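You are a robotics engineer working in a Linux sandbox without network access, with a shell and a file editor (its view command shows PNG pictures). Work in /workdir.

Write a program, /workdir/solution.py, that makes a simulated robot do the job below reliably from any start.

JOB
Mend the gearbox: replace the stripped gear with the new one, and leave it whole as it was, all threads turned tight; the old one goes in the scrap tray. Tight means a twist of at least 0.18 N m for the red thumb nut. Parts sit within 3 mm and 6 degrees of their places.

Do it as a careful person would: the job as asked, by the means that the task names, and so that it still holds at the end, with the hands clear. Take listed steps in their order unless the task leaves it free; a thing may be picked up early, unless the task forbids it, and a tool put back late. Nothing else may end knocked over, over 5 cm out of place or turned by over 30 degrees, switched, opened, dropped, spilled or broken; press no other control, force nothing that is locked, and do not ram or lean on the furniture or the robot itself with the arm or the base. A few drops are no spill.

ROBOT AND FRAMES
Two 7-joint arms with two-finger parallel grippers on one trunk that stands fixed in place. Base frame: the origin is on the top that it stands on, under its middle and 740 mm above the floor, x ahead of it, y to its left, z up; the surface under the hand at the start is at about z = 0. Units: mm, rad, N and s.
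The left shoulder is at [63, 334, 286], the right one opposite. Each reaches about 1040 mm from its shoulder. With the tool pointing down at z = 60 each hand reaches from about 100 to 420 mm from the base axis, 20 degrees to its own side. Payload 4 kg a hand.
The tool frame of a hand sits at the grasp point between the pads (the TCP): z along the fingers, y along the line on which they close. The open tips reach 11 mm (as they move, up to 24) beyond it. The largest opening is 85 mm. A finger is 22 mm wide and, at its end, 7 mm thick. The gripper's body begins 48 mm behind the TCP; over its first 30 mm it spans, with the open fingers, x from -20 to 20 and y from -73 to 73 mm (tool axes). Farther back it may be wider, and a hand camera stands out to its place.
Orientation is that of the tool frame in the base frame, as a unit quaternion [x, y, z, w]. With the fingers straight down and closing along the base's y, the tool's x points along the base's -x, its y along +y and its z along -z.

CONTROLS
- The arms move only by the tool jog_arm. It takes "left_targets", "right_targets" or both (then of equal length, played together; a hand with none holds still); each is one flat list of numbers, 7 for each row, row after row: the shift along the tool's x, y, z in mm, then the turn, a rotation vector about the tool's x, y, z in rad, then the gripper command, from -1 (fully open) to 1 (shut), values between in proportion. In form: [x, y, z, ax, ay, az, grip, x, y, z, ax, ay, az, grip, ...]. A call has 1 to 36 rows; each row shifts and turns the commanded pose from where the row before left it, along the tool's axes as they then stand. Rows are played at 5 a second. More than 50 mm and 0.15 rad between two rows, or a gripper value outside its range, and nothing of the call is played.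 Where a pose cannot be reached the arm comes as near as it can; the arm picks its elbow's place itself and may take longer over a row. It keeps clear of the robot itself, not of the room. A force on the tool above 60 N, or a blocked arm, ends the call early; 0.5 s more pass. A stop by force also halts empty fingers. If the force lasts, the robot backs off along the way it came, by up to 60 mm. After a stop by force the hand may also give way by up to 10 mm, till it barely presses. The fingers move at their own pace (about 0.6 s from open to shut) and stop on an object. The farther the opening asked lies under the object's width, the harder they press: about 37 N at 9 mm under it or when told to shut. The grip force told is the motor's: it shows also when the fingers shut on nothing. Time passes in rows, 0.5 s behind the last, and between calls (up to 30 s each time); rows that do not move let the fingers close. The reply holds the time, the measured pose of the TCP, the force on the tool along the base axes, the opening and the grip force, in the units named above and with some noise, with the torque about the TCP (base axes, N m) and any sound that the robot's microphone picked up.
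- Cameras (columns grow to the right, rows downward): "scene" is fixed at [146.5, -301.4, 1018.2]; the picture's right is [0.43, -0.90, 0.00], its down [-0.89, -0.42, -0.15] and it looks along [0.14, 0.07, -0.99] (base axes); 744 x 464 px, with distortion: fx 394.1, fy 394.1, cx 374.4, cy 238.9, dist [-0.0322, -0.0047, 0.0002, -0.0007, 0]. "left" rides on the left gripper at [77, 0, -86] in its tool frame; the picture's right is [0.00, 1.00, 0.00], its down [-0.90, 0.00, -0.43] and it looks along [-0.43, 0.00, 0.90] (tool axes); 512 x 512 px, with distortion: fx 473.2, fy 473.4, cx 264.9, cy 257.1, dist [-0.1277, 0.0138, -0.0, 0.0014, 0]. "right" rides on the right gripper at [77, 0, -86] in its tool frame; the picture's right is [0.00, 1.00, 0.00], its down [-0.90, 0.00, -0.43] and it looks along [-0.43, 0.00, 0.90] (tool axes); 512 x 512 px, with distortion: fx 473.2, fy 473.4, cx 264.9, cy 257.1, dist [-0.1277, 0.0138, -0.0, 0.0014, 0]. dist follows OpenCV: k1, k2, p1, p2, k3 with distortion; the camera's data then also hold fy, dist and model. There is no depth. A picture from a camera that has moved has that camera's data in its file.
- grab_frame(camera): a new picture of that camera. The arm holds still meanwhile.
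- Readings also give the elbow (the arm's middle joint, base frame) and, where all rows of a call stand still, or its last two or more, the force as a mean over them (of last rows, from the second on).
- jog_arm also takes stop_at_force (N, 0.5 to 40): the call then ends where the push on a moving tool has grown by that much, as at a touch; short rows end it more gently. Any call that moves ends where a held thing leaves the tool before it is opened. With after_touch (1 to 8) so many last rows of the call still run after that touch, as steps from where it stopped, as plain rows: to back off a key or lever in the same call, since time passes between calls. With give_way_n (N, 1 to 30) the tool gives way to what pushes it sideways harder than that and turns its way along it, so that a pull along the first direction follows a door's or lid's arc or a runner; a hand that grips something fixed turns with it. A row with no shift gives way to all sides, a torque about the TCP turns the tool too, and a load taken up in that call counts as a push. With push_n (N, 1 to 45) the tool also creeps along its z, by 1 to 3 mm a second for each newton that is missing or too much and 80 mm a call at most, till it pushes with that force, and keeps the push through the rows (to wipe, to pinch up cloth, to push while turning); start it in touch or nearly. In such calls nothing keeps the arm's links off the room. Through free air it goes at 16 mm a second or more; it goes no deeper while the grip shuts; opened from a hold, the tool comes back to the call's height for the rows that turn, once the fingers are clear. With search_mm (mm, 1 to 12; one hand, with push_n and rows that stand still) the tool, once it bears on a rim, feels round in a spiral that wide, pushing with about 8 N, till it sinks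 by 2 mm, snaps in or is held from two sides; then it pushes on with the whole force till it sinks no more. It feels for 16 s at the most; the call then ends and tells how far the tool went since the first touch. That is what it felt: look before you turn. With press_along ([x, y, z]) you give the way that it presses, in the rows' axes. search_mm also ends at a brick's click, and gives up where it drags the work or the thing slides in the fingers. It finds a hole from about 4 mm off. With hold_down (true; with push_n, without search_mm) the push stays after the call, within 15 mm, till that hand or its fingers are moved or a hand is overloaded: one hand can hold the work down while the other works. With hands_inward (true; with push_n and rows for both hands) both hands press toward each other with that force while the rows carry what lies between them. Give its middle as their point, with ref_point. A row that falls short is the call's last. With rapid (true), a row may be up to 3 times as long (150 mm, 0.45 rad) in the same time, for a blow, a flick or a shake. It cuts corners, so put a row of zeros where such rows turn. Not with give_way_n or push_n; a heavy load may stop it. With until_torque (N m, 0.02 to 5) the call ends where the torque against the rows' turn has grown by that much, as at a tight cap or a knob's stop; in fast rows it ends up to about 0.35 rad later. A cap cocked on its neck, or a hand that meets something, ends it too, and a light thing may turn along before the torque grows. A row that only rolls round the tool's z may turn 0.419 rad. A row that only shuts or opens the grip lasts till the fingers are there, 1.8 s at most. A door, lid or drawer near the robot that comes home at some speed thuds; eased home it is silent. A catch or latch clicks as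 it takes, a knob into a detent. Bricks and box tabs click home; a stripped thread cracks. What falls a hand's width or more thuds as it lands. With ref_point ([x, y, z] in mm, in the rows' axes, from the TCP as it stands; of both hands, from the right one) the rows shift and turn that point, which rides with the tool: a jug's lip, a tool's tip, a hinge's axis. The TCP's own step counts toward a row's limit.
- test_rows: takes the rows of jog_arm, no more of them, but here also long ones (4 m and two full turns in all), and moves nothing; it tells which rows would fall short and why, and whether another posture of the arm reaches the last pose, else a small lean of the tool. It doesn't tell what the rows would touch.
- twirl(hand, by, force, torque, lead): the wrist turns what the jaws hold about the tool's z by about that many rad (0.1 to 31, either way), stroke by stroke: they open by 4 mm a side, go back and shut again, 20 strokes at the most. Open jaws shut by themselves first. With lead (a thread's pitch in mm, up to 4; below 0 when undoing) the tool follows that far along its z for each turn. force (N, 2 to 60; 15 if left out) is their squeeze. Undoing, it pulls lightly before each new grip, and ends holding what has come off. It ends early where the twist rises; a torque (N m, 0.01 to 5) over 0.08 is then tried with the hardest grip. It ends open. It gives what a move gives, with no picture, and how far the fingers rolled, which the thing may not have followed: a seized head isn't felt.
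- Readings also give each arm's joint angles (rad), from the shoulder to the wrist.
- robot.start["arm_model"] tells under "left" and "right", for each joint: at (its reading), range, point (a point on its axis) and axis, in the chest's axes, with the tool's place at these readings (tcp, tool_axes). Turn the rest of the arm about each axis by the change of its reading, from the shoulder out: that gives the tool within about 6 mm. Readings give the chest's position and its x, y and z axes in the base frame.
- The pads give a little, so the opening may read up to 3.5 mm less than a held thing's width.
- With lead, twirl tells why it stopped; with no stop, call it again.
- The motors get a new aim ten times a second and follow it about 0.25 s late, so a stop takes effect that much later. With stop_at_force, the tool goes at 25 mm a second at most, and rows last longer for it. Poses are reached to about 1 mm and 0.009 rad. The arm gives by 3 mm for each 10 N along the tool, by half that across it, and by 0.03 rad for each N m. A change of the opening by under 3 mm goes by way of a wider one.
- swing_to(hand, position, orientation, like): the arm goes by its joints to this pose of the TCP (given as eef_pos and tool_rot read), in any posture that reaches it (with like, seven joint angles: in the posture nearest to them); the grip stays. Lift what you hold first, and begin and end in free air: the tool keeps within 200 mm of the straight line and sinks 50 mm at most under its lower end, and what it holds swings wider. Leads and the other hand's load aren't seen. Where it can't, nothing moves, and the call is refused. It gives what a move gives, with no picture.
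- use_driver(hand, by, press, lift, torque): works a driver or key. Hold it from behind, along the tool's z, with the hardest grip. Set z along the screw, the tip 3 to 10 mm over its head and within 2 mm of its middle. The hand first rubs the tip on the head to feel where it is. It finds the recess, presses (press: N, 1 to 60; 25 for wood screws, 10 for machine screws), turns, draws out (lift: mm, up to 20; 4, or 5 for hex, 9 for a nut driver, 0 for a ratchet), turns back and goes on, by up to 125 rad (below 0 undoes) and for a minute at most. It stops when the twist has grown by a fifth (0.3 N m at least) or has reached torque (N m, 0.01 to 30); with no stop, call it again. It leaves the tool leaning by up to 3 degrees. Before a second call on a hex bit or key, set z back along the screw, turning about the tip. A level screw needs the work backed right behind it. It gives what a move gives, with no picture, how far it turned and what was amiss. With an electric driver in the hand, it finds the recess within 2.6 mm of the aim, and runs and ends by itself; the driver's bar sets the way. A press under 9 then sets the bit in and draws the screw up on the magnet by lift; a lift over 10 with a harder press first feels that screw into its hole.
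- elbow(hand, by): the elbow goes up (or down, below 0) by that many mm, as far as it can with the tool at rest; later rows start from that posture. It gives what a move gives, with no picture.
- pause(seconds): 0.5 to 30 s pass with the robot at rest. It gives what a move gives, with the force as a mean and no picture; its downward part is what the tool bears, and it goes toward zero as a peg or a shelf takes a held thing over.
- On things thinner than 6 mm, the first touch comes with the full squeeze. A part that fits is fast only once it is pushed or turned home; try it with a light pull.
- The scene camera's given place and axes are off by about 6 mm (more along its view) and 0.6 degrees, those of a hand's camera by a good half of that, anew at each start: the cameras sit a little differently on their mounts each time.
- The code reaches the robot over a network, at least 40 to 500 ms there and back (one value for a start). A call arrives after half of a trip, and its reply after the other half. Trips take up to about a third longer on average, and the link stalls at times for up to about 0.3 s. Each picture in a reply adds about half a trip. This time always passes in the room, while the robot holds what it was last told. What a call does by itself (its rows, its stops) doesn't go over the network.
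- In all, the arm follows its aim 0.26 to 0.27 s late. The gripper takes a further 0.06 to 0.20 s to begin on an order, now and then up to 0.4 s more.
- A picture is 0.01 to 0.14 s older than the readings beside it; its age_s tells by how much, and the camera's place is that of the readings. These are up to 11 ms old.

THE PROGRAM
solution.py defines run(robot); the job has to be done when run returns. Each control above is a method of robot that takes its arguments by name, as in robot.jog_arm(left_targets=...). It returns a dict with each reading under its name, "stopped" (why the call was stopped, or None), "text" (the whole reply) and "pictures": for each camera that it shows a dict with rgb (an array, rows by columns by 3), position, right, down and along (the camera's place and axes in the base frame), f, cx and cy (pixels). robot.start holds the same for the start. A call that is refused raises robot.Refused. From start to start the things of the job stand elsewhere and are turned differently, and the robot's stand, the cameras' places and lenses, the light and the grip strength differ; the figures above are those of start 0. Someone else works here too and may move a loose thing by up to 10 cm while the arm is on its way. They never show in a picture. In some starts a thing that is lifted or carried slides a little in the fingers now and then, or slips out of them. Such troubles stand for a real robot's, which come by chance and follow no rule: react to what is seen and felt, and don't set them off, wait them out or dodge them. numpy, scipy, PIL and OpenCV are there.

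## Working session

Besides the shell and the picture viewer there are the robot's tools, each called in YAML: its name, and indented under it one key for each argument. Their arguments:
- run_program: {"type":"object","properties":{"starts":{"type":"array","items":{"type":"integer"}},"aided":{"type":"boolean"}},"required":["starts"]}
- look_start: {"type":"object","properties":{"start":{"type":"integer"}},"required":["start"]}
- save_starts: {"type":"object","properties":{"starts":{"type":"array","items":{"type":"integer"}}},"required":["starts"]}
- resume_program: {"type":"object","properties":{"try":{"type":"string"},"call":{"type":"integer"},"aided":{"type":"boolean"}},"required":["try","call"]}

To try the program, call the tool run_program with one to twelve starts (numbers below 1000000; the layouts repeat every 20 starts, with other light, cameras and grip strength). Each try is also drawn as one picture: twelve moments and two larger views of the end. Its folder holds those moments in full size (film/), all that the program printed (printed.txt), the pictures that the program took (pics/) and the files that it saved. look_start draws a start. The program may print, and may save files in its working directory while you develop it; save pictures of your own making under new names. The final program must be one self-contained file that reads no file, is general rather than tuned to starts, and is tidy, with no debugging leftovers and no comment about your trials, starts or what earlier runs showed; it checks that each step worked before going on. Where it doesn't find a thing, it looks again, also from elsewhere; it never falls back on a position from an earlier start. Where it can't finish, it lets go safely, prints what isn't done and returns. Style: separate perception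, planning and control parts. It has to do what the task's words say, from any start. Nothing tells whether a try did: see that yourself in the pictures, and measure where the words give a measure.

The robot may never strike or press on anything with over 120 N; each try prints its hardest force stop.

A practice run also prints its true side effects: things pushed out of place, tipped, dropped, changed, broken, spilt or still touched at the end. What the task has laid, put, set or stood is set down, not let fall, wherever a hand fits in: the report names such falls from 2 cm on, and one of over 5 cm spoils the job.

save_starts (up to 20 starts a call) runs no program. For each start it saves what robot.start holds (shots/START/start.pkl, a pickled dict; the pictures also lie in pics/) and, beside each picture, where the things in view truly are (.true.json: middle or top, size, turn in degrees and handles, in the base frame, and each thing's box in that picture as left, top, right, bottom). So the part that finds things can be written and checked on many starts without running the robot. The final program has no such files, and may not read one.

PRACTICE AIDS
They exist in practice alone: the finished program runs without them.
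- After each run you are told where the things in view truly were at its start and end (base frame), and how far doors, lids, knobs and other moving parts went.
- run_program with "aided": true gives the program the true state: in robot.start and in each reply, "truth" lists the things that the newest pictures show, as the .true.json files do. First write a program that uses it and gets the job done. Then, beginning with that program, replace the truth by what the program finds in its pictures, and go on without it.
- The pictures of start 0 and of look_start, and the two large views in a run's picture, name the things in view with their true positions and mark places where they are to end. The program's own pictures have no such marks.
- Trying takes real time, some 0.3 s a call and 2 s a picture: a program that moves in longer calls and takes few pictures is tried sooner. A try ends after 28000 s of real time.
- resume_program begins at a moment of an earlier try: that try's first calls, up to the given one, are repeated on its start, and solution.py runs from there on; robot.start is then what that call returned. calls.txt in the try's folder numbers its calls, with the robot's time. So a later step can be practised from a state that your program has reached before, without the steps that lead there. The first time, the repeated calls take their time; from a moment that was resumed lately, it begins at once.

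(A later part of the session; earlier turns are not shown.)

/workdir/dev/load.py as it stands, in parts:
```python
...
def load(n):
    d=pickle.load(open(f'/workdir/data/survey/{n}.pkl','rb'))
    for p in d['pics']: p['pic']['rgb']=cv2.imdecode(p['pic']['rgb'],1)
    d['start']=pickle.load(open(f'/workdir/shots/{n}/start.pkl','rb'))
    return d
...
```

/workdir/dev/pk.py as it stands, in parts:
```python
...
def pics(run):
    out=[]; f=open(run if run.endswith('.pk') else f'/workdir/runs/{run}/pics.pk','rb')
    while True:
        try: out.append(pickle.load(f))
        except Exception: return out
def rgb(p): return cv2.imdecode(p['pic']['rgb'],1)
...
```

```bash
cd /workdir && python3 dev/lg.py 031 96 | cut -c1-200 | head -90
```

```text
== 031_start96
 461.6 #262 INJECT thumb nut row 2 of 15 at [342.6 179.7 129.7] in box [-71.4 50.1 129.8]
 462.8 #263 park right 0.00 RAISED Retry('the thumb nut is not in the fingers')
 465.0 #265 put_aside right -> None
 497.7 #288 find_on_axis thumb nut<lost pose[343.1 179.5 99. ] y-22.6 t0.3> -> None
 602.8 #351 locate thumb nut [ 204.5 -316.2 9. ] -> pose[ 216.6 -318.9 12.8] y168.9 t87.0
 602.8 #351 find thumb nut<astray pose[ 216.6 -318.9 12.8] y168.9 t87.0> -> None
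 602.8 #351 find result TRUE [208.0, -316.0, 13.0] y-111.0 t90 mine [ 208.3 -315.5 13.3] t87
 680.4 #392 turn_over thumb nut<lost pose[317.2 47.7 11. ] y81.6 t87.2> -> None
 723.8 #422 locate thumb nut [321.3 56.3 9. ] -> pose[320.2 47.2 13.5] y-81.4 t91.5
 723.8 #422 find thumb nut<astray pose[320.2 47.2 13.5] y-81.4 t91.5> -> None
 723.8 #422 find result TRUE [322.0, 56.0, 13.0] y-13.0 t90 mine [322.2 56. 13.3] t92
 769.6 #450 seen thumb nut table d [-1.9 3.6] pose[ 222.1 -107.4 0. ] y-62.2 t0.0 TRUE [222.0, -108.0, 9.0] y133.0 t0
 769.6 #450 turn_over thumb nut<table pose[ 222.1 -107.4 0. ] y-62.2 t0.0> -> None
 975.1 #564 INJECT short sleeve row 15 of 17 at [224.2 248.9 89.6] in box [-36.6 -82.5 89.7]
 976.1 #565 park right 0.00 [] RAISED Retry('the short sleeve is not in the fingers')
 978.1 #567 put_aside right -> None
1012.7 #593 find_on_axis short sleeve<lost pose[225.4 248.3 62.2] y-42.6 t0.5> -> None
1056.0 #623 locate short sleeve [172.9 244.8 7.2] -> pose[176.1 248.6 9.9] y0.0 t0.0
1095.5 #650 locate short sleeve [225.3 246.7 7.2] -> pose[226. 247.5 0. ] y0.0 t0.0
1095.5 #650 find short sleeve<table pose[226. 247.5 0. ] y0.0 t0.0> -> None
1095.5 #650 find result TRUE [226.0, 247.0, 7.0] y-42.0 t0 mine [226. 247.5 7.2] t0
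1237.1 #760 INJECT new gear row 6 of 14 at [339.1 181.8 146.5] in box [-70.4 46.2 146.6]
1238.3 #761 insert right RAISED Retry('the new gear is not in the fingers')
1240.6 #763 put_aside right -> None
1270.5 #786 find_on_axis new gear<lost pose[338.6 181. 111.7] y-79.6 t0.3> -> None
1361.5 #836 locate new gear [567.3 287. 10. ] -> pose[568.3 287.4 0. ] y38.7 t0.0
1361.5 #836 find new gear<table pose[568.3 287.4 0. ] y38.7 t0.0> -> None
1361.5 #836 find result TRUE [568.0, 287.0, 10.0] y-141.0 t0 mine [568.3 287.4 10. ] t0
1403.6 #861 reply [359.9 232.5 131.5] F [-1.8 1.1 0.3] w 0.1 stopped in row 11 (right hand): the held thing left the tool
1403.6 #861 insert right RAISED Retry('the new gear is not in the fingers')
1406.0 #863 put_aside right -> None
1436.9 #888 find_on_axis new gear<lost pose[364.9 238.3 92.6] y33.6 t0.5> -> None
1477.2 #912 locate new gear [490.7 279.7 10. ] -> pose[491.6 279.2 0. ] y36.0 t0.0
1477.2 #912 find new gear<table pose[491.6 279.2 0. ] y36.0 t0.0> -> None
1477.2 #912 find result TRUE [492.0, 279.0, 10.0] y-144.0 t0 mine [491.6 279.2 10. ] t0
1543.9 #961 UNSEEN green gear lost d [0. 0.] pose[368.5 102.6 0. ] y-83.4 t0.0 TRUE [398.0, 112.0, 10.0] y-83.0 t0
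1543.9 #961 pick_up right green gear<lost pose[368.5 102.6 0. ] y-83.4 t0.0> RAISED Retry('the green gear is not where it was')
1582.7 #988 locate green gear [397.8 111.6 10. ] -> pose[397.5 111.6 0. ] y6.5 t0.0
1582.7 #988 find green gear<table pose[397.5 111.6 0. ] y6.5 t0.0> -> None
1582.7 #988 find result TRUE [398.0, 112.0, 10.0] y-83.0 t0 mine [397.5 111.6 10. ] t0
1712.4 #1090 INJECT long sleeve row 9 of 11 at [278.3 187.6 126.2] in box [-31.5 -0.9 126.3]
1713.4 #1091 insert right RAISED Retry('the long sleeve is not in the fingers')
1715.6 #1093 put_aside right -> None
1743.5 #1115 find_on_axis long sleeve<lost pose[277.9 186.9 92.4] y-90.1 t0.3> -> pose[279.5 186.2 48.4] y-135.0 t0.0
1743.5 #1115 find long sleeve<astray pose[279.5 186.2 48.4] y-135.0 t0.0> -> None
1743.5 #1115 find result TRUE [362.0, 186.0, 16.0] y69.0 t52 mine [279.5 186.2 61.2] t0
1758.7 #1120 UNSEEN long sleeve astray d [0. 0.] pose[279.5 186.2 48.4] y-135.0 t0.0 TRUE [362.0, 186.0, 16.0] y69.0 t52
1771.5 #1132 pick_up right long sleeve<lost pose[279.5 186.2 48.4] y-135.0 t0.0> RAISED Retry('the fingers did not get hold of the long sleeve')
1799.5 #1154 find_on_axis long sleeve<lost pose[279.5 186.2 48.4] y-135.0 t0.0> -> None
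1921.7 #1231 locate long sleeve [-28.6 156.9 12.8] -> None
1966.0 #1258 locate long sleeve [ 57.3 133.8 12.8] -> None
2003.2 #1283 locate long sleeve [126. 164.2 12.8] -> None
2041.6 #1309 locate long sleeve [252.7 291.2 12.8] -> None
2178.5 #1401 locate [.,.,.] long sleeve [ 4.4 323.9 12.8] -> None
2209.5 #1419 reply [239.1 36.9 102.1] F [ 0.4 -0.7 0.6] w 85.1 the right upper arm leant on something, up to 31 N | stops so far: 1 | stopped in row 11 (right hand): the arm was blocked (upper arm on 
2211.5 #1420 close_views [221.9 71.2 12.8] RAISED Retry('the right arm was stopped on its way: stopped in row 11 (right hand): the arm was blocked (upper arm on something outside); the commanded pose 
2211.5 #1420 find result TRUE [362.0, 186.0, 16.0] y69.0 t52 mine [279.5 186.2 61.2] t0
2241.5 #1443 find_on_axis long sleeve<lost pose[279.5 186.2 48.4] y-135.0 t0.0> -> None
2360.8 #1520 locate long sleeve [-28.8 157.2 12.8] -> None
2405.9 #1547 locate long sleeve [ 57.3 133.8 12.8] -> None
2443.0 #1572 locate long sleeve [126. 164.2 12.8] -> None
2480.8 #1597 locate long sleeve [252.7 291.2 12.8] -> None
2620.7 #1693 locate [.,.,.] long sleeve [ 4.9 322.9 12.8] -> None
2654.6 #1716 locate long sleeve [173.3 77.3 12.8] -> None
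2686.5 #1738 locate long sleeve [153.4 67.7 12.8] -> None
2720.6 #1761 locate long sleeve [134.3 54.3 12.8] -> None
2758.6 #1786 locate long sleeve [229.8 72.2 12.8] -> None
2758.6 #1786 find long sleeve<lost pose[279.5 186.2 48.4] y-135.0 t0.0> RAISED Retry('the long sleeve was not found')
2758.6 #1786 find result TRUE [362.0, 186.0, 16.0] y69.0 t52 mine [279.5 186.2 61.2] t0
2793.6 #1810 find_on_axis long sleeve<lost pose[279.5 186.2 48.4] y-135.0 t0.0> -> pose[279.3 186.2 49.9] y-135.0 t0.0
2793.6 #1810 find long sleeve<astray pose[279.3 186.2 49.9] y-135.0 t0.0> -> None
2793.6 #1810 find result TRUE [362.0, 186.0, 16.0] y69.0 t52 mine [279.3 186.2 62.7] t0
2807.2 #1816 UNSEEN long sleeve astray d [0. 0.] pose[279.3 186.2 49.9] y-135.0 t0.0 TRUE [362.0, 186.0, 16.0] y69.0 t52
2822.0 #1830 pick_up right long sleeve<lost pose[279.3 186.2 49.9] y-135.0 t0.0> RAISED Retry('the fingers did not get hold of the long sleeve')
2849.2 #1852 find_on_axis long sleeve<lost pose[279.3 186.2 49.9] y-135.0 t0.0> -> None
2967.4 #1928 locate long sleeve [-28.6 156.9 12.8] -> pose[-14.1 143.2 12.2] y73.2 t32.5
3012.8 #1955 locate long sleeve [ 57.3 133.8 12.8] -> None
3051.6 #1982 locate long sleeve [126. 164.2 12.8] -> None
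3092.0 #2009 locate long sleeve [252.7 291.2 12.8] -> None
3230.3 #2104 locate [.,.,.] long sleeve [ 4.4 323.9 12.8] -> None
3266.8 #2128 locate long sleeve [180.9 81.2 12.8] -> None
3300.6 #2151 locate long sleeve [232.9 76. 12.8] -> None
3331.4 #2173 locate long sleeve [155.6 69. 12.8] -> None
3368.8 #2198 locate long sleeve [135.7 56.4 12.8] -> None
3368.8 #2198 find long sleeve<astray pose[278.3 186.3 40.9] y-135.0 t0.0> -> None
3368.8 #2198 find result TRUE [362.0, 186.0, 16.0] y69.0 t52 mine [278.3 186.3 53.7] t0
3379.5 #2203 UNSEEN long sleeve astray d [0. 0.] pose[278.3 186.3 40.9] y-135.0 t0.0 TRUE [362.0, 186.0, 16.0] y69.0 t52
3393.3 #2216 pick_up right long sleeve<lost pose[278.3 186.3 40.9] y-135.0 t0.0> RAISED Retry('the fingers did not get hold of the long sleeve')
3422.9 #2240 find_on_axis long sleeve<lost pose[278.3 186.3 40.9] y-135.0 t0.0> -> pose[280. 186.2 46.9] y-135.0 t0.0
```

```bash
cd /workdir/dev && cat S.py | head -20; cat > u1.py <<'E'
from pk import *
np.set_printoptions(precision=2,suppress=True,linewidth=200)
P=pics('031_start93')
Q=[p for p in P if p['t']>1190]
for p in Q: print(p['n'],p['t'],p['cam'],p['tag'],p['tool'][:3,3] if p['tool'] is not None else None)
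print(Q[-1]['tray'], Q[-1]['box'])
for t in Q[-1]['truth']: print(t.get('name'),t.get('centre'),t.get('yaw'))
ims=[rgb(p)[:,:,::-1] for p in Q[-8:]]
while len(ims)<8: ims.append(ims[0]*0)
cv2.imwrite('/tmp/a.png',cv2.resize(np.vstack([np.hstack(ims[:4]),np.hstack(ims[4:])]),None,fx=.75,fy=.75))
E
python3 u1.py
```

```text
import glob
for _f in sorted(glob.glob('/workdir/src/*.py')): exec(compile(open(_f).read(),_f,'exec'))
np.set_printoptions(precision=2,suppress=True,linewidth=200)
76 1206.7 right /bring:stripped gear/find:stripped gear/close_views [209.  185.  143.3]
77 1214.6 right /bring:stripped gear/find:stripped gear/close_views [207.2 177.  143.2]
78 1220.5 right /bring:stripped gear/find:stripped gear/close_views [213.  170.7 143.6]
79 1226.3 right /bring:stripped gear/find:stripped gear/close_views [220.9 172.7 144.1]
80 1234.1 right /bring:stripped gear/find:stripped gear/close_views [221.7 181.1 142.9]
81 1264.5 right /bring:stripped gear/find:stripped gear/close_views [219.4 -26.2  78.6]
82 1271.0 right /bring:stripped gear/find:stripped gear/close_views [214.5 -32.6 111.8]
83 1278.3 right /bring:stripped gear/find:stripped gear/close_views [212.1 -51.1  74.1]
84 1285.5 right /bring:stripped gear/find:stripped gear/close_views [233.6 -50.8  74.5]
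85 1291.6 right /bring:stripped gear/find:stripped gear/close_views [230.3 -32.4 112.6]
[[  0.13  -0.99   0.   220.9 ]
 [  0.99   0.13   0.   -33.62]
 [  0.     0.     1.     0.  ]
 [  0.     0.     0.     1.  ]] [[ -0.     1.     0.   215.01]
 [ -1.    -0.    -0.   147.93]
 [ -0.     0.     1.     0.07]
 [  0.     0.     0.     1.  ]]
new gear [163.0, 407.0, 10.0] 110.0
green gear [415.0, -64.0, 10.0] -157.0
orange output gear [272.0, -183.0, 21.0] -123.0
long sleeve [102.0, 159.0, 13.0] -112.0
short sleeve [344.0, -40.0, 7.0] -169.0
clear gearbox cover [479.0, -265.0, 15.0] -137.0
red thumb nut [344.0, -113.0, 9.0] 89.0
red thumb nut [441.0, -137.0, 9.0] -46.0
red thumb nut [368.0, -208.0, 9.0] -46.0
stripped gear [74.0, 140.0, 22.0] 170.0
scrap tray None 82.0
scrap tray [221.0, -37.0, 18.0] 82.0
leaflet [492.0, 232.0, 133.0] -99.0
small stock bin [300.0, -435.0, 35.0] -90.0
```

View /tmp/a.png

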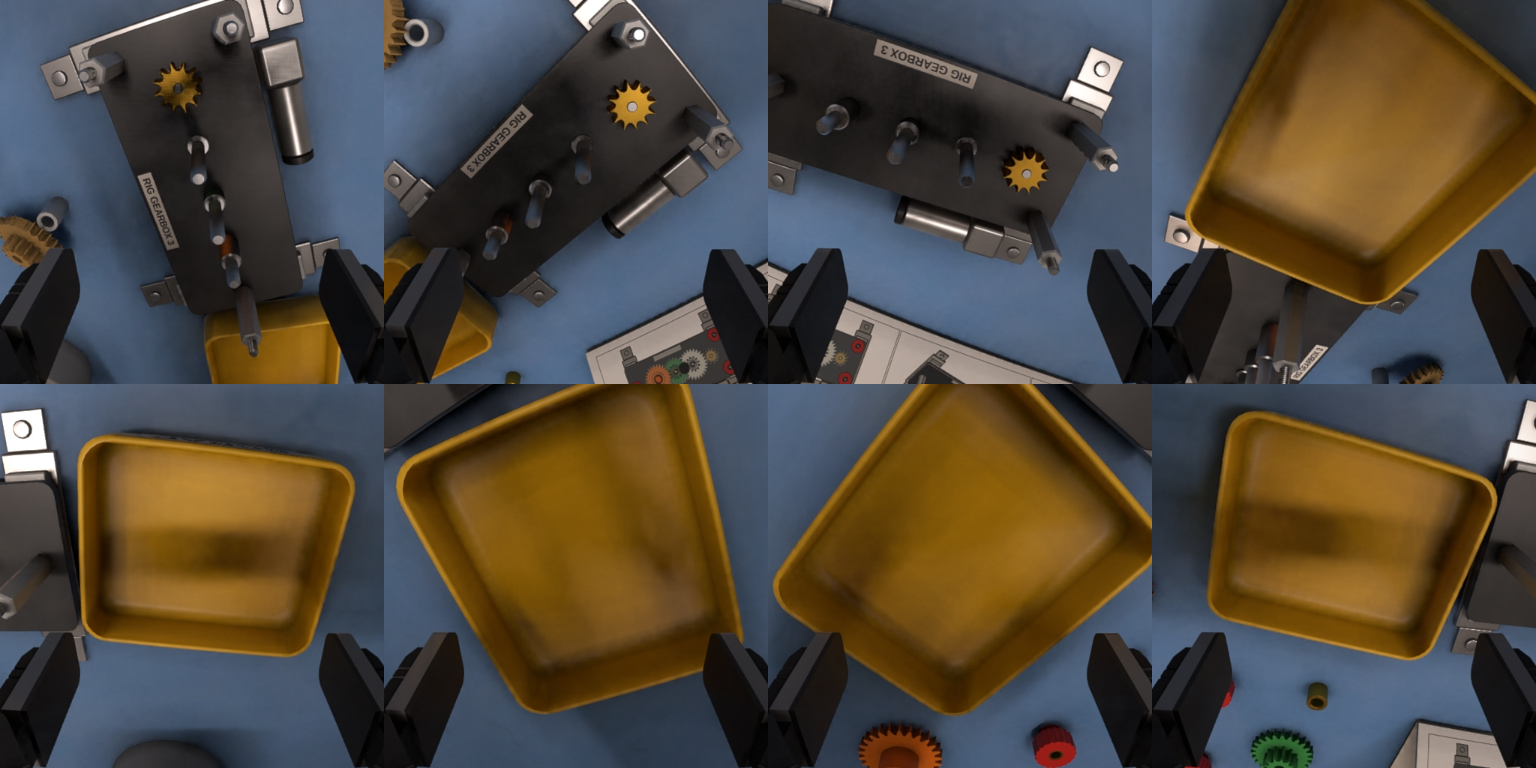

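```bash
cd /workdir && grep -n "upper arm" runs/031_start96/log.txt | cut -c1-330; grep -h "upper arm\|leant" runs/0[23]*/log.txt data/r0*/*.txt 2>/dev/null | cut -c1-200 | sort | uniq | head -20; cat src/10_views.py
```

```text
214:2209.5 #1419    reply [239.1  36.9 102.1] F [ 0.4 -0.7  0.6] w 85.1 the right upper arm leant on something, up to 31 N | stops so far: 1 | stopped in row 11 (right hand): the arm was blocked (upper arm on something outside)
215:2211.5 #1420     close_views [221.9  71.2  12.8] RAISED Retry('the right arm was stopped on its way: stopped in row 11 (right hand): the arm was blocked (upper arm on something outside); the commanded pose 
216:2211.5 #1420   find long sleeve<lost pose[279.5 186.2  48.4] y-135.0 t0.0> RAISED Retry('the right arm was stopped on its way: stopped in row 11 (right hand): the arm was blocked (upper arm on something outside); the commanded pose 
347:4445.1 #2920    reply [233.5  37.4 101.6] F [ 0.6  0.4 -0.3] w 85.0 the right upper arm leant on something, up to 39 N | hardest press of base, trunk or arm so far: 39 N | stops so far: 2 | stopped in row 12 (right hand): the arm was blocked (upper arm on something outside)
348:4447.1 #2921     close_views [216.4  68.4  12.8] RAISED Retry('the right arm was stopped on its way: stopped in row 12 (right hand): the arm was blocked (upper arm on something outside); the commanded pose 
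349:4447.1 #2921   find long sleeve<lost pose[278.3 186.3  40.9] y-135.0 t0.0> RAISED Retry('the right arm was stopped on its way: stopped in row 12 (right hand): the arm was blocked (upper arm on something outside); the commanded pose 
367:4854.1 #3195    reply [240.4  39.7 103.2] F [-0.2  0.3  0. ] w 85.0 the right upper arm leant on something, up to 35 N | hardest press of base, trunk or arm so far: 39 N | stops so far: 3 | stopped in row 11 (right hand): the arm was blocked (upper arm on something outside)
368:4856.1 #3196     close_views [224.1  71.3  12.8] RAISED Retry('the right arm was stopped on its way: stopped in row 11 (right hand): the arm was blocked (upper arm on something outside); the commanded pose 
369:4856.1 #3196   find long sleeve<lost pose[278.3 186.3  40.9] y-135.0 t0.0> RAISED Retry('the right arm was stopped on its way: stopped in row 11 (right hand): the arm was blocked (upper arm on something outside); the commanded pose 
 531.5 #283     close_views [230.8  -2.5   9. ] RAISED Retry('the left arm was stopped on its way: stopped in row 18 (left hand): the arm was blocked (upper arm on something outside); the commanded po
 531.5 #283    reply [248.2 -24.6 133.7] F [0.4 1.4 0.3] w 85.3 the left upper arm leant on something, up to 63 N | hardest press of base, trunk or arm so far: 60 N | stops so far: 1 | stopped in row 
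 531.5 #283   find thumb nut<lost pose[165.4 -37.1  17.9] y0.0 t180.0> RAISED Retry('the left arm was stopped on its way: stopped in row 18 (left hand): the arm was blocked (upper arm on something out
 751.7 #398    reply [ 313.1 -136.1   29.3] F [-0.1 -0.2 -0.3] w 25.4 the left forearm leant on something, up to 4 N
 764.7 #411     park left 1.05 RAISED Retry('the left arm was stopped on its way: stopped in row 10 (left hand): the arm was blocked (upper arm on something outside); the commanded pose is
 764.7 #411    reply [196.7  26.7 104.5] F [-9.3 -7.4  5.9] w 26.2 the left upper arm leant on something, up to 134 N | hardest press of base, trunk or arm so far: 112 N | stops so far: 2 | stopped in
 764.7 #411   turn_over thumb nut<hand pose[207.6  39.3  13.7] y64.4 t91.1> RAISED Retry('the left arm was stopped on its way: stopped in row 10 (left hand): the arm was blocked (upper arm on somethin
 768.3 #412    reply [201.7  30.6 122. ] F [ 1.4  0.  -0.6] w 26.2 the left upper arm leant on something, up to 123 N | hardest press of base, trunk or arm so far: 112 N | stops so far: 2
 860.1 #451    reply [ 309.3 -159.9   92.3] F [ 1.1  0.2 -1. ] w 25.5 the left forearm leant on something, up to 7 N
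 861.1 #452    reply [ 309.8 -160.7   56.6] F [ 0.1  0.1 -0.3] w 25.5 the left forearm leant on something, up to 4 N
1025.8 #505    reply [ 320.6 -169.8  105.4] F [ -3.2 -11.6  19. ] w 26.0 the left forearm leant on something, up to 37 N | hardest press of base, trunk or arm so far: 33 N | stops so far: 2 | stopped 
1353.4 #629    reply [ 299.3 -169.3  125.6] F [0.8 2.4 0.3] w 85.1 the left forearm leant on something, up to 21 N | hardest press of base, trunk or arm so far: 33 N | stops so far: 3, the hardest at 
1784.1 #1167    reply [-174.6 -362.2  311.7] F [-0.7 -0.4  0.1] w 85.4 the left forearm leant on something, up to 12 N
2026.5 #1531    reply [219.3  11.3 178.1] F [-13.9  14.    0.8] w 85.1 right hand out of reach, approached as far as the arm can: row 1 | the right forearm leant on something, up to 20 N | hardest pre
2035.3 #1534    reply [216.4   3.7 199.9] F [1.7 2.2 0.3] w 85.1 the right forearm leant on something, up to 47 N | hardest press of base, trunk or arm so far: 42 N | stops so far: 3, the hardest at 7
2070.1 #1103     close_views [ 237.9 -145.8   53.7] RAISED Retry('the left arm was stopped on its way: stopped in row 11 (left hand): the arm was blocked (upper arm on something outside); the commande
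2070.1 #1103    reply [388.9 -50.2 298.2] F [0.7 0.2 0.9] w 85.1 the left upper arm leant on something, up to 62 N | hardest press of base, trunk or arm so far: 112 N | stops so far: 4 | stopped in ro
2070.1 #1103   find long sleeve<lost pose[296.6 -86.5   5.7] y34.5 t60.9> RAISED Retry('the left arm was stopped on its way: stopped in row 11 (left hand): the arm was blocked (upper arm on something 
2209.5 #1419    reply [239.1  36.9 102.1] F [ 0.4 -0.7  0.6] w 85.1 the right upper arm leant on something, up to 31 N | stops so far: 1 | stopped in row 11 (right hand): the arm was blocked (upper ar
2211.5 #1420     close_views [221.9  71.2  12.8] RAISED Retry('the right arm was stopped on its way: stopped in row 11 (right hand): the arm was blocked (upper arm on something outside); the commanded

# ======================================================================================================
# Perception
# ======================================================================================================

class Camera:
    """What is learnt about a camera: how it really sits on its mount, and its colour cast."""

    TABLE_TINT = np.array([-0.20, 0.0, 0.17])

    def __init__(self, on_tool=None):
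        self.on_tool = on_tool      # where a hand's camera is said to sit in the tool frame
        self.mount = np.eye(4)      # and where it sits, from there
        self.calibrated = False
        self.casts = []

    def gains(self, rgb):
        """The factors that take out of a picture the cast that the blue table shows."""
        coarse = np.log(cv2.blur(rgb, (5, 5))[::4, ::4] + 1.0)
        tint = coarse - coarse[..., 1:2]
        table = (np.abs(tint - self.TABLE_TINT).max(axis=2) < 0.12) & (coarse[..., 1] > np.log(40))
        if table.mean() > 0.2:
            self.casts.append(np.median(tint[table], axis=0) - self.TABLE_TINT)
        cast = np.median(self.casts, axis=0) if self.casts else np.zeros(3)
        return np.exp(-cast).astype(np.float32)


def camera_pose(picture):
    """Where a picture is said to be taken from."""
    axes = np.column_stack([picture["right"], picture["down"], picture["along"]])
    return rigid(picture["position"], Rotation.from_matrix(axes).as_rotvec())


class View:
    """A picture with the place that it was taken from. A hand's camera is placed by the readings of
    its tool, so that what it measures is in the same frame as the hand's moves."""

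    def __init__(self, picture, camera, tool=None, opening=None):
        self.camera, self.tool, self.opening = camera, tool, opening
        self.rgb, self.gains = picture["rgb"], camera.gains(picture["rgb"])
        self.given = camera_pose(picture) if tool is None else tool @ camera.on_tool
        self.matrix = np.array([[picture["f"], 0, picture["cx"]], [0, picture["fy"], picture["cy"]], [0, 0, 1]])
        self.distortion = np.array(picture["dist"], float)
        self.size = np.array(self.rgb.shape[1::-1])
        self._masks = {}

    @property
    def image(self):
        return self.rgb * self.gains

    @property
    def pose(self):
        return self.given @ self.camera.mount

    @property
    def eye(self):
        return self.pose[:3, 3]

    @lru_cache(maxsize=2)
    def slopes(self):
        """How the logarithm of each colour changes from column to column, and from row to row."""
        levels = np.log(cv2.GaussianBlur(self.image, (0, 0), 0.8) + 20)
        free = ~self.mask("fingers")[..., None]
        return cv2.Sobel(levels, -1, 1, 0, scale=1 / 8) * free, cv2.Sobel(levels, -1, 0, 1, scale=1 / 8) * free

    def project(self, points, pose=None):
        """The pixels of points; those well out of view come out far outside the picture."""
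        pose = self.pose if pose is None else pose
        local = (np.asarray(points, float) - pose[:3, 3]) @ pose[:3, :3]
        depth = np.maximum(local[..., 2], 1.0)
        x, y = local[..., 0] / depth, local[..., 1] / depth
        k1, k2, p1, p2, k3 = self.distortion
        r2 = x * x + y * y
        near = np.minimum(r2, 1.6)
        radial = 1 + near * (k1 + near * (k2 + near * k3))
        pixels = np.stack([x * radial + 2 * p1 * x * y + p2 * (r2 + 2 * x * x),
                           y * radial + 2 * p2 * x * y + p1 * (r2 + 2 * y * y)], axis=-1)
        pixels = pixels * self.matrix.diagonal()[:2] + self.matrix[:2, 2]
        return np.where(((local[..., 2] > 1) & (r2 < 4))[..., None], pixels, -1e4)

    def on_plane(self, pixels, z):
        """The points at height z that the pixels show."""
        flat = cv2.undistortPoints(np.reshape(pixels, (-1, 1, 2)).astype(float), self.matrix, self.distortion)[:, 0]
        rays = np.column_stack([flat, np.ones(len(flat))]) @ self.pose[:3, :3].T
        return self.eye + rays * ((z - self.eye[2]) / np.minimum(rays[:, 2], -1e-3))[:, None]

    def scale_at(self, point):
        """Pixels to the mm."""
        return self.matrix[0, 0] / max((np.asarray(point) - self.eye) @ self.pose[:3, 2], 1.0)

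    def inside(self, pixels, border=0):
        return np.all((pixels >= border) & (pixels <= self.size - 1 - border), axis=-1)

    def at(self, mask, points):
        """A mask's values at points of the room; nought out of view."""
        pixels = self.project(points)
        inside = self.inside(pixels)
        columns, rows = np.moveaxis(np.where(inside[..., None], pixels, 0).round().astype(int), -1, 0)
        return inside * mask[rows, columns]

    def drawn(self, *bodies):
        """The mask of convex bodies, each given by points."""
        mask = np.zeros(self.rgb.shape[:2], np.uint8)
        for points in bodies:
            pixels = self.project(points)
            pixels = pixels[pixels[:, 0] > -1e4]
            if len(pixels) > 2:
                cv2.fillConvexPoly(mask, cv2.convexHull((pixels * 16).round().astype(np.int32)), 1, shift=4)
        return mask.astype(bool)

    def mask(self, name):
        """The pixels of a colour that the fingers don't cover; or those that they do."""
        if name not in self._masks:
            if name != "fingers":
                self._masks[name] = colour_mask(self.image, name) & ~self.mask("fingers")
            else:
                bodies = [] if self.tool is None else finger_bodies(self.opening, 0.3 if self.camera.calibrated else 4)
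                self._masks[name] = self.drawn(*(carried(self.tool, body) for body in bodies))
        return self._masks[name]

    def blobs(self, colour, least=12, besides=()):
        """The patches of a colour that the solids don't account for, each as the pixels of its outline."""
        known = self.drawn(*(solid.corners() for solid in besides)).astype(np.uint8)
        square = np.ones((3, 3), np.uint8)
        mask = (self.mask(colour) & (cv2.dilate(known, square, iterations=2) == 0)).astype(np.uint8)
        mask = cv2.morphologyEx(cv2.morphologyEx(mask, cv2.MORPH_CLOSE, square), cv2.MORPH_OPEN, square)
        outlines, _ = cv2.findContours(mask, cv2.RETR_EXTERNAL, cv2.CHAIN_APPROX_NONE)
        return [outline[:, 0].astype(np.float32) for outline in outlines if cv2.contourArea(outline) >= least]


def colour_mask(image, colour):
    smooth = cv2.GaussianBlur(image, (0, 0), 1.5 if colour == "table" else 0.8)
    red, green, blue = np.moveaxis(np.log(smooth + 4), 2, 0)
    redness, yellowness, level = red - green, green - blue, smooth.max(axis=2)
    warmth = redness + yellowness
    if colour == "table":
        return (warmth < -0.16) & (warmth > -0.62) & (np.abs(yellowness - redness - 0.03) < 0.12) & (level > 38)
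    if colour == "red":
        return (redness > 0.3 + np.maximum(2 * yellowness, -0.1)) & (level > 22)
    if colour == "orange":
        return (redness > 0.4 + 0.15 * np.maximum(yellowness, 0)) & (yellowness > 0.3 * redness - 0.1) & (level > 30)
    if colour == "yellow":
        return (redness > 0.1) & (redness < 0.55) & (yellowness > 0.55) & (level > 40)
    if colour == "brass":
        return ((redness > -0.1) & (redness < 0.4 + 0.15 * yellowness) & (yellowness > 0.2 + 0.4 * redness)
                & (level > 14))
    if colour == "green":
        return (yellowness - redness > 0.4) & (redness < -0.15) & (level > 14)
    grey = (warmth > -0.14) & (np.abs(yellowness - redness) < 0.15)
    if colour == "pale":
        return grey & (warmth < 0.36) & (level > 0.8 * np.median(level) + 25 * (warmth > 0.12))
    if colour == "steel":
        return grey & (warmth < 0.45) & (level > 0.25 * np.median(level))
    if colour == "black":
        return (level < 0.5 * np.median(level)) & (np.abs(warmth) < 0.6) & (np.abs(yellowness - redness) < 0.3)
    raise ValueError(colour)
```

```bash
cd /workdir && for f in $(ls runs/*_start{13,33,53,73,93}/log.txt data/r0*/*{13,33,53,73,93}*.txt 2>/dev/null); do echo "== $f"; grep "new gear" $f | grep -v "no way" | cut -c1-170 | head -9; grep -c "robot's body" $f; done; echo; grep -h "found no way" runs/0[23]*/log.txt data/r0*/*.txt runs/030*/printed.txt 2>/dev/null | cut -c14-170 | sort | uniq -c | sort -rn | head -20
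```

```text
== data/r024/024_start13.txt
 239.7 #171       fit_silhouettes new gear [164.8 405.9  10. ] -> pose[163.6 406.8   3.9] y0.1 t8.1
 239.7 #171     locate new gear [164.8 405.9  10. ] -> pose[162.8 406.9   0. ] y-70.2 t0.0
0
== data/r025/025_start13.txt
 240.9 #178       fit_silhouettes new gear [165.2 405.   10. ] -> pose[163.7 406.9   4. ] y0.1 t8.4
 240.9 #178     locate new gear [165.2 405.   10. ] -> pose[163.2 406.9   0. ] y-70.4 t0.0
 832.7 #501       seen new gear table d [1.  0.4] pose[164.2 407.4   0. ] y-70.2 t0.0 TRUE [163.0, 407.0, 10.0] y110.0 t0
 836.2 #504       seen new gear table d [0.  0.2] pose[164.2 407.5   0. ] y-70.2 t0.0 TRUE [163.0, 407.0, 10.0] y110.0 t0
 848.1 #516       hold new gear w 27.0 d [-0.2  0.1] dyaw 0.30 pose[165.2 408.2   0.2] y-70.3 t0.1 TRUE [165.0, 408.0, 10.0] y110.0 t0
 852.1 #517   pick_up right new gear<hand pose[164.2 407.5   0. ] y-70.2 t0.0> -> None
 857.3 #522       hold new gear w 27.0 d [-0.  0.] dyaw -0.01 pose[216.  179.5  93.9] y-104.1 t0.4 TRUE [215.0, 179.0, 104.0] y76.0 t0
 879.7 #537       seen new gear seat d [0.6 0.7] pose[216.  178.5  20.8] y-103.6 t0.0 TRUE [215.0, 179.0, 31.0] y77.0 t0
 879.7 #537 bring new gear<seat pose[216.  178.5  20.8] y-103.6 t0.0> seat -> None
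0
== data/r026/026_start33.txt
 254.9 #182       fit_silhouettes new gear [164.1 405.4  10. ] -> pose[164.1 407.1   4.2] y0.2 t8.9
 254.9 #182     locate new gear [164.1 405.4  10. ] -> pose[163.6 407.4   0. ] y-70.2 t0.0
 857.0 #500       seen new gear table d [ 0.  -0.1] pose[163.6 407.3   0. ] y-70.3 t0.0 TRUE [163.0, 407.0, 10.0] y110.0 t0
 861.5 #504       seen new gear table d [-0.1  0. ] pose[163.5 407.4   0. ] y-70.4 t0.0 TRUE [163.0, 407.0, 10.0] y110.0 t0
 870.7 #513       hold new gear w 27.2 d [-0.1 -0.1] dyaw -0.14 pose[163.8 407.5  -0.1] y-70.4 t0.0 TRUE [164.0, 407.0, 10.0] y110.0 t0
 874.8 #514   pick_up right new gear<hand pose[163.5 407.4   0. ] y-70.4 t0.0> -> None
 878.9 #518       hold new gear w 27.2 d [-0.  0.] dyaw 0.01 pose[214.1 177.6  90.3] y-104.1 t0.4 TRUE [214.0, 178.0, 100.0] y76.0 t0
 903.0 #534       seen new gear seat d [-0.1 -0.1] pose[215.  178.6  20.9] y-104.1 t0.0 TRUE [215.0, 179.0, 31.0] y76.0 t0
 903.0 #534 bring new gear<seat pose[215.  178.6  20.9] y-104.1 t0.0> seat -> None
0
== data/r029/029_start73.txt
 318.2 #194       fit_silhouettes new gear [164.2 405.   10. ] -> pose[164.  407.1   4.1] y0.2 t8.5
 318.2 #194     locate new gear [164.2 405.   10. ] -> pose[163.4 407.3   0. ] y-70.3 t0.0
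0
== data/r031/031_start93.txt
 329.4 #193       fit_silhouettes new gear [164.4 405.8  10. ] -> pose[164.1 406.9   4.1] y0.2 t8.4
 329.4 #193     locate new gear [164.4 405.8  10. ] -> pose[163.5 407.3   0. ] y-70.3 t0.0
1307.7 #771 bring new gear<table pose[163.5 407.3   0. ] y-70.3 t0.0> seat RAISED Stuck('the new gear could not be brought to the seat')
<run_path>.Stuck: the new gear could not be brought to the seat
112
== runs/031_start93/log.txt
 329.4 #193       fit_silhouettes new gear [164.4 405.8  10. ] -> pose[164.1 406.9   4.1] y0.2 t8.4
 329.4 #193     locate new gear [164.4 405.8  10. ] -> pose[163.5 407.3   0. ] y-70.3 t0.0
1307.7 #771 bring new gear<table pose[163.5 407.3   0. ] y-70.3 t0.0> seat RAISED Stuck('the new gear could not be brought to the seat')
<run_path>.Stuck: the new gear could not be brought to the seat
112

     26  pick_up right new gear<table pose[163.5 407.3   0. ] y-70.3 t0.0> RAISED Retry('the right hand found no way')
     10  put_aside right RAISED Retry('the right hand found no way')
     10    park right 0.00 RAISED Retry('the right hand found no way')
      3 ut_aside right RAISED Retry('the right hand found no way')
      3  park right 0.00 RAISED Retry('the right hand found no way')
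      2   pick_up right stripped gear<astray pose[215.1  78.5  21. ] y-90.0 t0.0> RAISED Retry('the right hand found no way')
      1  scrap right RAISED Retry('the right hand found no way')
      1  park right 0.00 [] RAISED Retry('the right hand found no way')
      1   pick_up right orange gear<table pose[ 174.4 -110.6    0. ] y-74.9 t0.0> RAISED Retry('the right hand found no way')
```

```bash
cd /workdir && cat dev/fake.py; grep "test_rows" runs/031_start93/calls.txt | head -3 | cut -c1-600; sed -n 650,680p runs/031_start93/calls.txt | cut -c1-200
```

```text
import S; from S import *; from load import load,ALL,sheet
import sys,time,pickle,traceback,os
class Fake:
    class Refused(Exception): pass
    def __init__(s,start):
        s.start=start; s.t=0; s.pose={k:rigid(start[k+'_eef_pos'],Rotation.from_quat(start[k+'_tool_rot']).as_rotvec()) for k in ('left','right')}
        s.w={'left':85.,'right':85.}; s.job=None; s.trail=[]; s.turn=0; s.last=None; s.mz=0; s.calls=0; s.on={}
    def rep(s,stopped=None,fz=0):
        r=dict(stopped=stopped,text='',t=s.t); s.calls+=1
        for h in s.job.hands:
            k=h.side; P=s.pose[k]; st=np.array([*P[:3,3],bearing(P[:2,1])+TURN/4,np.arctan2(P[2,0],-P[2,2])]); fa=h.arm.forearm(st); wr=fa[:3,3]; al=wr-h.arm.shoulder
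            up=np.cross(al,np.cross(UP,al)); roll=wrap(st[3]-h.arm.azimuth(st))
            r.update({k+'_eef_pos':P[:3,3].copy(),k+'_tool_rot':Rotation.from_matrix(P[:3,:3]).as_quat(),k+'_moment':[0,0,s.mz],k+'_ft_force':[0,0,0],k+'_gripper_width':s.w[k],k+'_joint angles':[0]*6+[roll*h.arm.roll_sign],k+'_elbow':carried(fa,(-h.arm.fore,0,0))})
        return r
    def pause(s,seconds): s.t+=.8; return s.rep()
    def jog_arm(s,left_targets=None,right_targets=None,stop_at_force=None,until_torque=None,**k):
        side='left' if left_targets else 'right'; rows=np.reshape(left_targets or right_targets,(-1,7)); h=[h for h in s.job.hands if h.side==side][0]
        assert len(rows)<=36; s.t+=.8; load=h.hold and h.hold.part
        for r in rows:
            if np.linalg.norm(r[:3])>50 or (np.linalg.norm(r[3:6])>.15 and (np.abs(r[[0,1,3,4]]).max()>0 or abs(r[5])>.419)): print('REFUSED',r); raise s.Refused(str(r))
        for r in rows:
            P0=s.pose[side]; P=P0@rigid(r[:3],r[3:6]); s.t+=max(.2,np.linalg.norm(r[:3])/25 if stop_at_force else 0)
            w=(1-r[6])/2*85; near=min((p for p in s.job.bench.parts if p.pose is not None),key=lambda p:np.linalg.norm(carried(p.pose,(0,0,p.kind.grip_height))-carried(P,(0,0,24))),default=Part(NUT,None))
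            s.w[side]=max(w,h.hold.width if h.hold else near.kind.grip_width if near.pose is None or tilt_of(near.pose)<STANDING else getattr(s,'want',None) or 2*near.kind.radius)
            if load:
                L=P@h.hold.pose; onseat=np.linalg.norm(L[:2,3]-load.seat[:2,3])<2; T=s.job.bench.tray; low=carried(L,load.kind.rims(12))[:,2].min()
                if stop_at_force and P[2,3]<P0[2,3]:
                    floor=(79 if load.kind is NUT else load.seat[2,3]) if onseat else 4 if np.linalg.norm(L[:2,3]-T[:2,3])<40 else 0
                    if low<floor:
                        P[2,3]+=floor-low; s.pose[side]=P
                        if onseat: s.on[load]=35
                        return s.rep("row's line")
                if load.kind is NUT and r[6]==1 and onseat and low<81:
                    s.on[load]=s.on.get(load,0)-r[5]; s.mz=np.clip(-s.on[load]*.7,0,.33); s.on[load]=max(s.on[load],-.5)
                    if until_torque and s.mz>.12: s.pose[side]=P; return s.rep('torque')
                    if stop_at_force and P[2,3]>P0[2,3] and s.on[load]<34.6: return s.rep("row's line")
            s.pose[side]=P; s.trail.append(P[:3,3].copy())
        return s.rep()
    def test_rows(s,left_targets=None,right_targets=None):
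        assert len(left_targets or right_targets)<=36*7,len(left_targets or right_targets)/7
        s.calls+=1; return dict(text='every row is in reach')
    def elbow(s,**k): return s.rep()
def make(n):
    d=load(n); F=Fake(d['start']); J=F.job=Job(F); B=J.bench; H={h.side:h for h in J.hands}; C=J.scout
    cams={'scene':C.scene_camera,**{k:h.camera for k,h in H.items()}}
    vs=[View(p['pic'],cams[p['cam']],p['tool'],p['width']) for p in d['pics']]; vs[12:12]=[View(d['start']['pictures']['scene'],cams['scene'])]
    sc=iter(vs[12:14]); C.scene=lambda:C.noted(next(sc))
    def pano(h):
        r=vs[:6] if h.side=='left' else vs[6:12]
        for v in r: B.map.carve(v)
        az,rad=h.arm.as_polar(h.stance)[:2]; h.move(h.arm.polar(az,np.clip(rad,330,420),HIGH)); return r
    C.panorama=pano; cnt={'left':0,'right':0}
    for h in J.hands:
        def look(h=h):
            cnt[h.side]+=1; own=[v for v in vs[14:] if v.camera is h.camera] or [v for v in vs if v.camera is h.camera]; return own[cnt[h.side]%len(own)]
        h.look=look
    g=d['truth']['new gear']
    def fng(views):
        gear=B.part(NEW_GEAR); c=list(C.clues(gear,views)); pass
        gear.pose,gear.place=upright(*g['centre'][:2],0,np.radians(g['yaw'])),'table'; C.close_views(gear.pose[:3,3]); B.map.leave_out(Solid(gear.pose,0,28),20)
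    C.find_new_gear=fng; C.sight=lambda *a:None; J.handler.see_hold=lambda h:h.hold.pose; S.shows_tray=lambda *a:True
    return F,J,d
def dry(n):
    F,J,d=make(n); B=J.bench; A=J.handler
    marks=[]; lg=A.let_go; co=A.close_on; log=[]
    def let_go(h,place,z): p=h.hold.part; log.append('^%d>%s/%.2f'%(max(q[2] for q in F.trail[F.mark:]),place[:2],h.stance[4])); lg(h,place,z); marks.append(p.kind.solids(p.pose))
    def close_on(h,p,o,*a): F.want=o.width; co(h,p,o,*a); F.mark=len(F.trail); log.append('|%s %s'%(p.kind.name[:3],h.side[0]))
    A.let_go,A.close_on=let_go,close_on; t0=time.time()
    try: J.mend(); J.withdraw()
    except Exception: print(traceback.format_exc()[-600:])
    print(n,J.hands[0].side,'sim %.0f calls %d cpu %.0f'%(F.t,F.calls,time.time()-t0),' '.join(log).replace('/0.00',''),flush=True)
    k=5; im=cv2.resize(cv2.applyColorMap((B.map.height/288*255).astype(np.uint8),cv2.COLORMAP_BONE),None,fx=k,fy=k,interpolation=0)
    X=np.moveaxis(np.indices(im.shape[:2]),0,-1)/k*8+B.map.CORNER-4
    for sol in B.solids()+sum(marks,[]): im[np.abs(sol.flat_distance(X))<1.5]=(255,200,0)
    im[np.abs(B.map.to_wall(X))<2]=(255,0,0)
    tr=((np.array(F.trail)[:,1::-1]-B.map.CORNER[::-1]+4)/8*k).astype(np.int32)
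    for a,b in zip(tr,tr[1:]):
        if np.linalg.norm(a-b)<40: cv2.line(im,tuple(a.tolist()),tuple(b.tolist()),(0,200,0),1)
    return im[::-1,::-1][50:,100:-100]
if __name__=='__main__':
    ims=[dry(int(n)) for n in sys.argv[2:]]; sheet(ims,2,0.7,sys.argv[1])
43 56.3 s test_rows
46 60.9 s test_rows
48 65.0 s test_rows
650 1282.8 s jog_arm
651 1284.2 s pause
652 1285.5 s pause
653 1286.0 s grab_frame
654 1286.6 s test_rows
655 1290.2 s jog_arm
656 1291.6 s pause
657 1291.9 s grab_frame
658 1292.8 s test_rows
659 1293.2 s test_rows
660 1293.6 s test_rows
661 1294.0 s test_rows
662 1294.5 s test_rows
663 1294.9 s test_rows
664 1295.4 s test_rows
665 1295.8 s test_rows
666 1296.3 s test_rows
667 1296.8 s test_rows
668 1297.3 s test_rows
669 1297.8 s test_rows
670 1298.9 s test_rows
671 1299.3 s test_rows
672 1300.5 s test_rows
673 1300.8 s test_rows
674 1301.2 s test_rows
675 1307.7 s jog_arm
676 1308.7 s test_rows
677 1309.2 s test_rows
678 1309.7 s test_rows
679 1310.2 s test_rows
680 1310.7 s test_rows
```

```bash
cd /workdir && ls runs/031_start96 runs/031_start81; sed -n 1408,1422p runs/031_start96/calls.txt; cat data/r029/029_start73.txt | cut -c1-170 | tail -12; cd dev; python3 - <<'E'
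from load import load
d=load(16)
for k,t in d['truth'].items(): print(k,t.get('centre'),t.get('size'))
E
cat inject.py; cat inject2.py; cat mk.sh
```

```text
runs/031_start81:
calls.txt
film.png
log.txt
printed.txt
solution.py

runs/031_start96:
calls.txt
film.png
log.txt
printed.txt
solution.py
1408 2194.9 s grab_frame
1409 2195.1 s test_rows
1410 2198.3 s jog_arm
1411 2199.3 s pause
1412 2199.4 s grab_frame
1413 2199.6 s test_rows
1414 2203.6 s jog_arm
1415 2204.6 s pause
1416 2205.7 s pause
1417 2205.8 s grab_frame
1418 2206.0 s test_rows
1419 2209.5 s jog_arm
1420 2211.5 s elbow
1421 2211.6 s test_rows
1422 2215.8 s jog_arm
         ~~~~~^^^^^^
  File "solution.py", line 2116, in mend
    self.bring(*self.steps_left[0])
    ~~~~~~~~~~^^^^^^^^^^^^^^^^^^^^^
  File "solution.py", line 2192, in g
    try: r=f(*a,**k)
           ~^^^^^^^^
  File "solution.py", line 2098, in bring
    raise Stuck(f"the {part.name} could not be brought to the {goal}")
<run_path>.Stuck: the stripped gear could not be brought to the tray

3278.8 #1741 main right calibrated [np.True_, np.True_] real 4590.742297172546
new gear [418.0, 166.0, 10.0] [56.0, 56.0, 20.0]
green gear [253.0, 161.0, 42.0] [52.0, 52.0, 20.0]
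orange output gear [225.0, 134.0, 64.0] [56.0, 56.0, 42.0]
long sleeve [278.0, 186.0, 54.0] [15.0, 15.0, 25.0]
short sleeve [253.0, 161.0, 59.0] [15.0, 15.0, 14.0]
clear gearbox cover [257.0, 165.0, 82.0] [212.0, 92.0, 29.0]
red thumb nut [299.0, 252.0, 81.0] [26.0, 26.0, 18.0]
stripped gear [280.0, 185.0, 31.0] [56.0, 52.0, 20.0]
leaflet [488.0, -18.0, 133.0] [420.0, 193.0, 265.0]
scrap tray [161.0, 4.0, 18.0] [130.0, 110.0, 35.0]
small stock bin [732.0, 520.0, 35.0] [100.0, 140.0, 70.0]

_travel=Hand.travel; RNG={}; DROPS={}
P_DROP=lambda kind: 0.12 if kind is NUT else 0.15 if kind is COVER else 0.25
def travel(self,up,across,opening=None):
    if 'r' not in RNG: RNG['r']=np.random.default_rng(int(self.robot.start['pictures']['scene']['rgb'].sum()))
    rng=RNG['r']; h=self.hold
    if h is None or 'turn_over' in STATE['tag'] or 'put_aside' in STATE['tag'] or DROPS.get((id(h.part),len(STATE['job'].steps_left))) or rng.random()>P_DROP(h.part.kind): return _travel(self,up,across,opening)
    DROPS[id(h.part),len(STATE['job'].steps_left)]=1
    steps=self.steps(up)+self.steps(across,start=up[-1]); k=int(rng.integers(0,len(steps)))
    self.play(steps[:k]+[(s,h.width+9) for s,_ in steps[k:k+2]])
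    say('INJECT',h.part.name,'row',k,'of',len(steps),'at',self.pose[:3,3],'in box',carried(np.linalg.inv(STATE['job'].bench.box),self.pose[:3,3]))
    self.set_opening(0)
Hand.travel=travel
_find=Scout.find
def find(self,part):
    try: _find(self,part)
    finally: say('      find result',tr(part.kind,part.pose[:3,3]),'mine',part.kind.middle(part.pose),'t%.0f'%np.degrees(tilt_of(part.pose)))
Scout.find=find

_check=Handler.check_hold; OFF={}
def check_hold(self,hand):
    _check(self,hand)
    if hand.hold.part.kind is COVER and not OFF:
        a=RNG['r'].uniform(0,TURN); r=RNG['r'].uniform(1.0,2.2); OFF[1]=1
        hand.hold.pose=rigid((*r*direction(a),0))@hand.hold.pose; say('INJECT cover offset %.1f at %.0f'%(r,np.degrees(a)))
Handler.check_hold=check_hold
#!/bin/bash
cd /workdir; cat src/*.py dev/logging_wrap.py "$@" > solution.py; python3 -c "import ast;ast.parse(open('solution.py').read())" && wc -l solution.py
```

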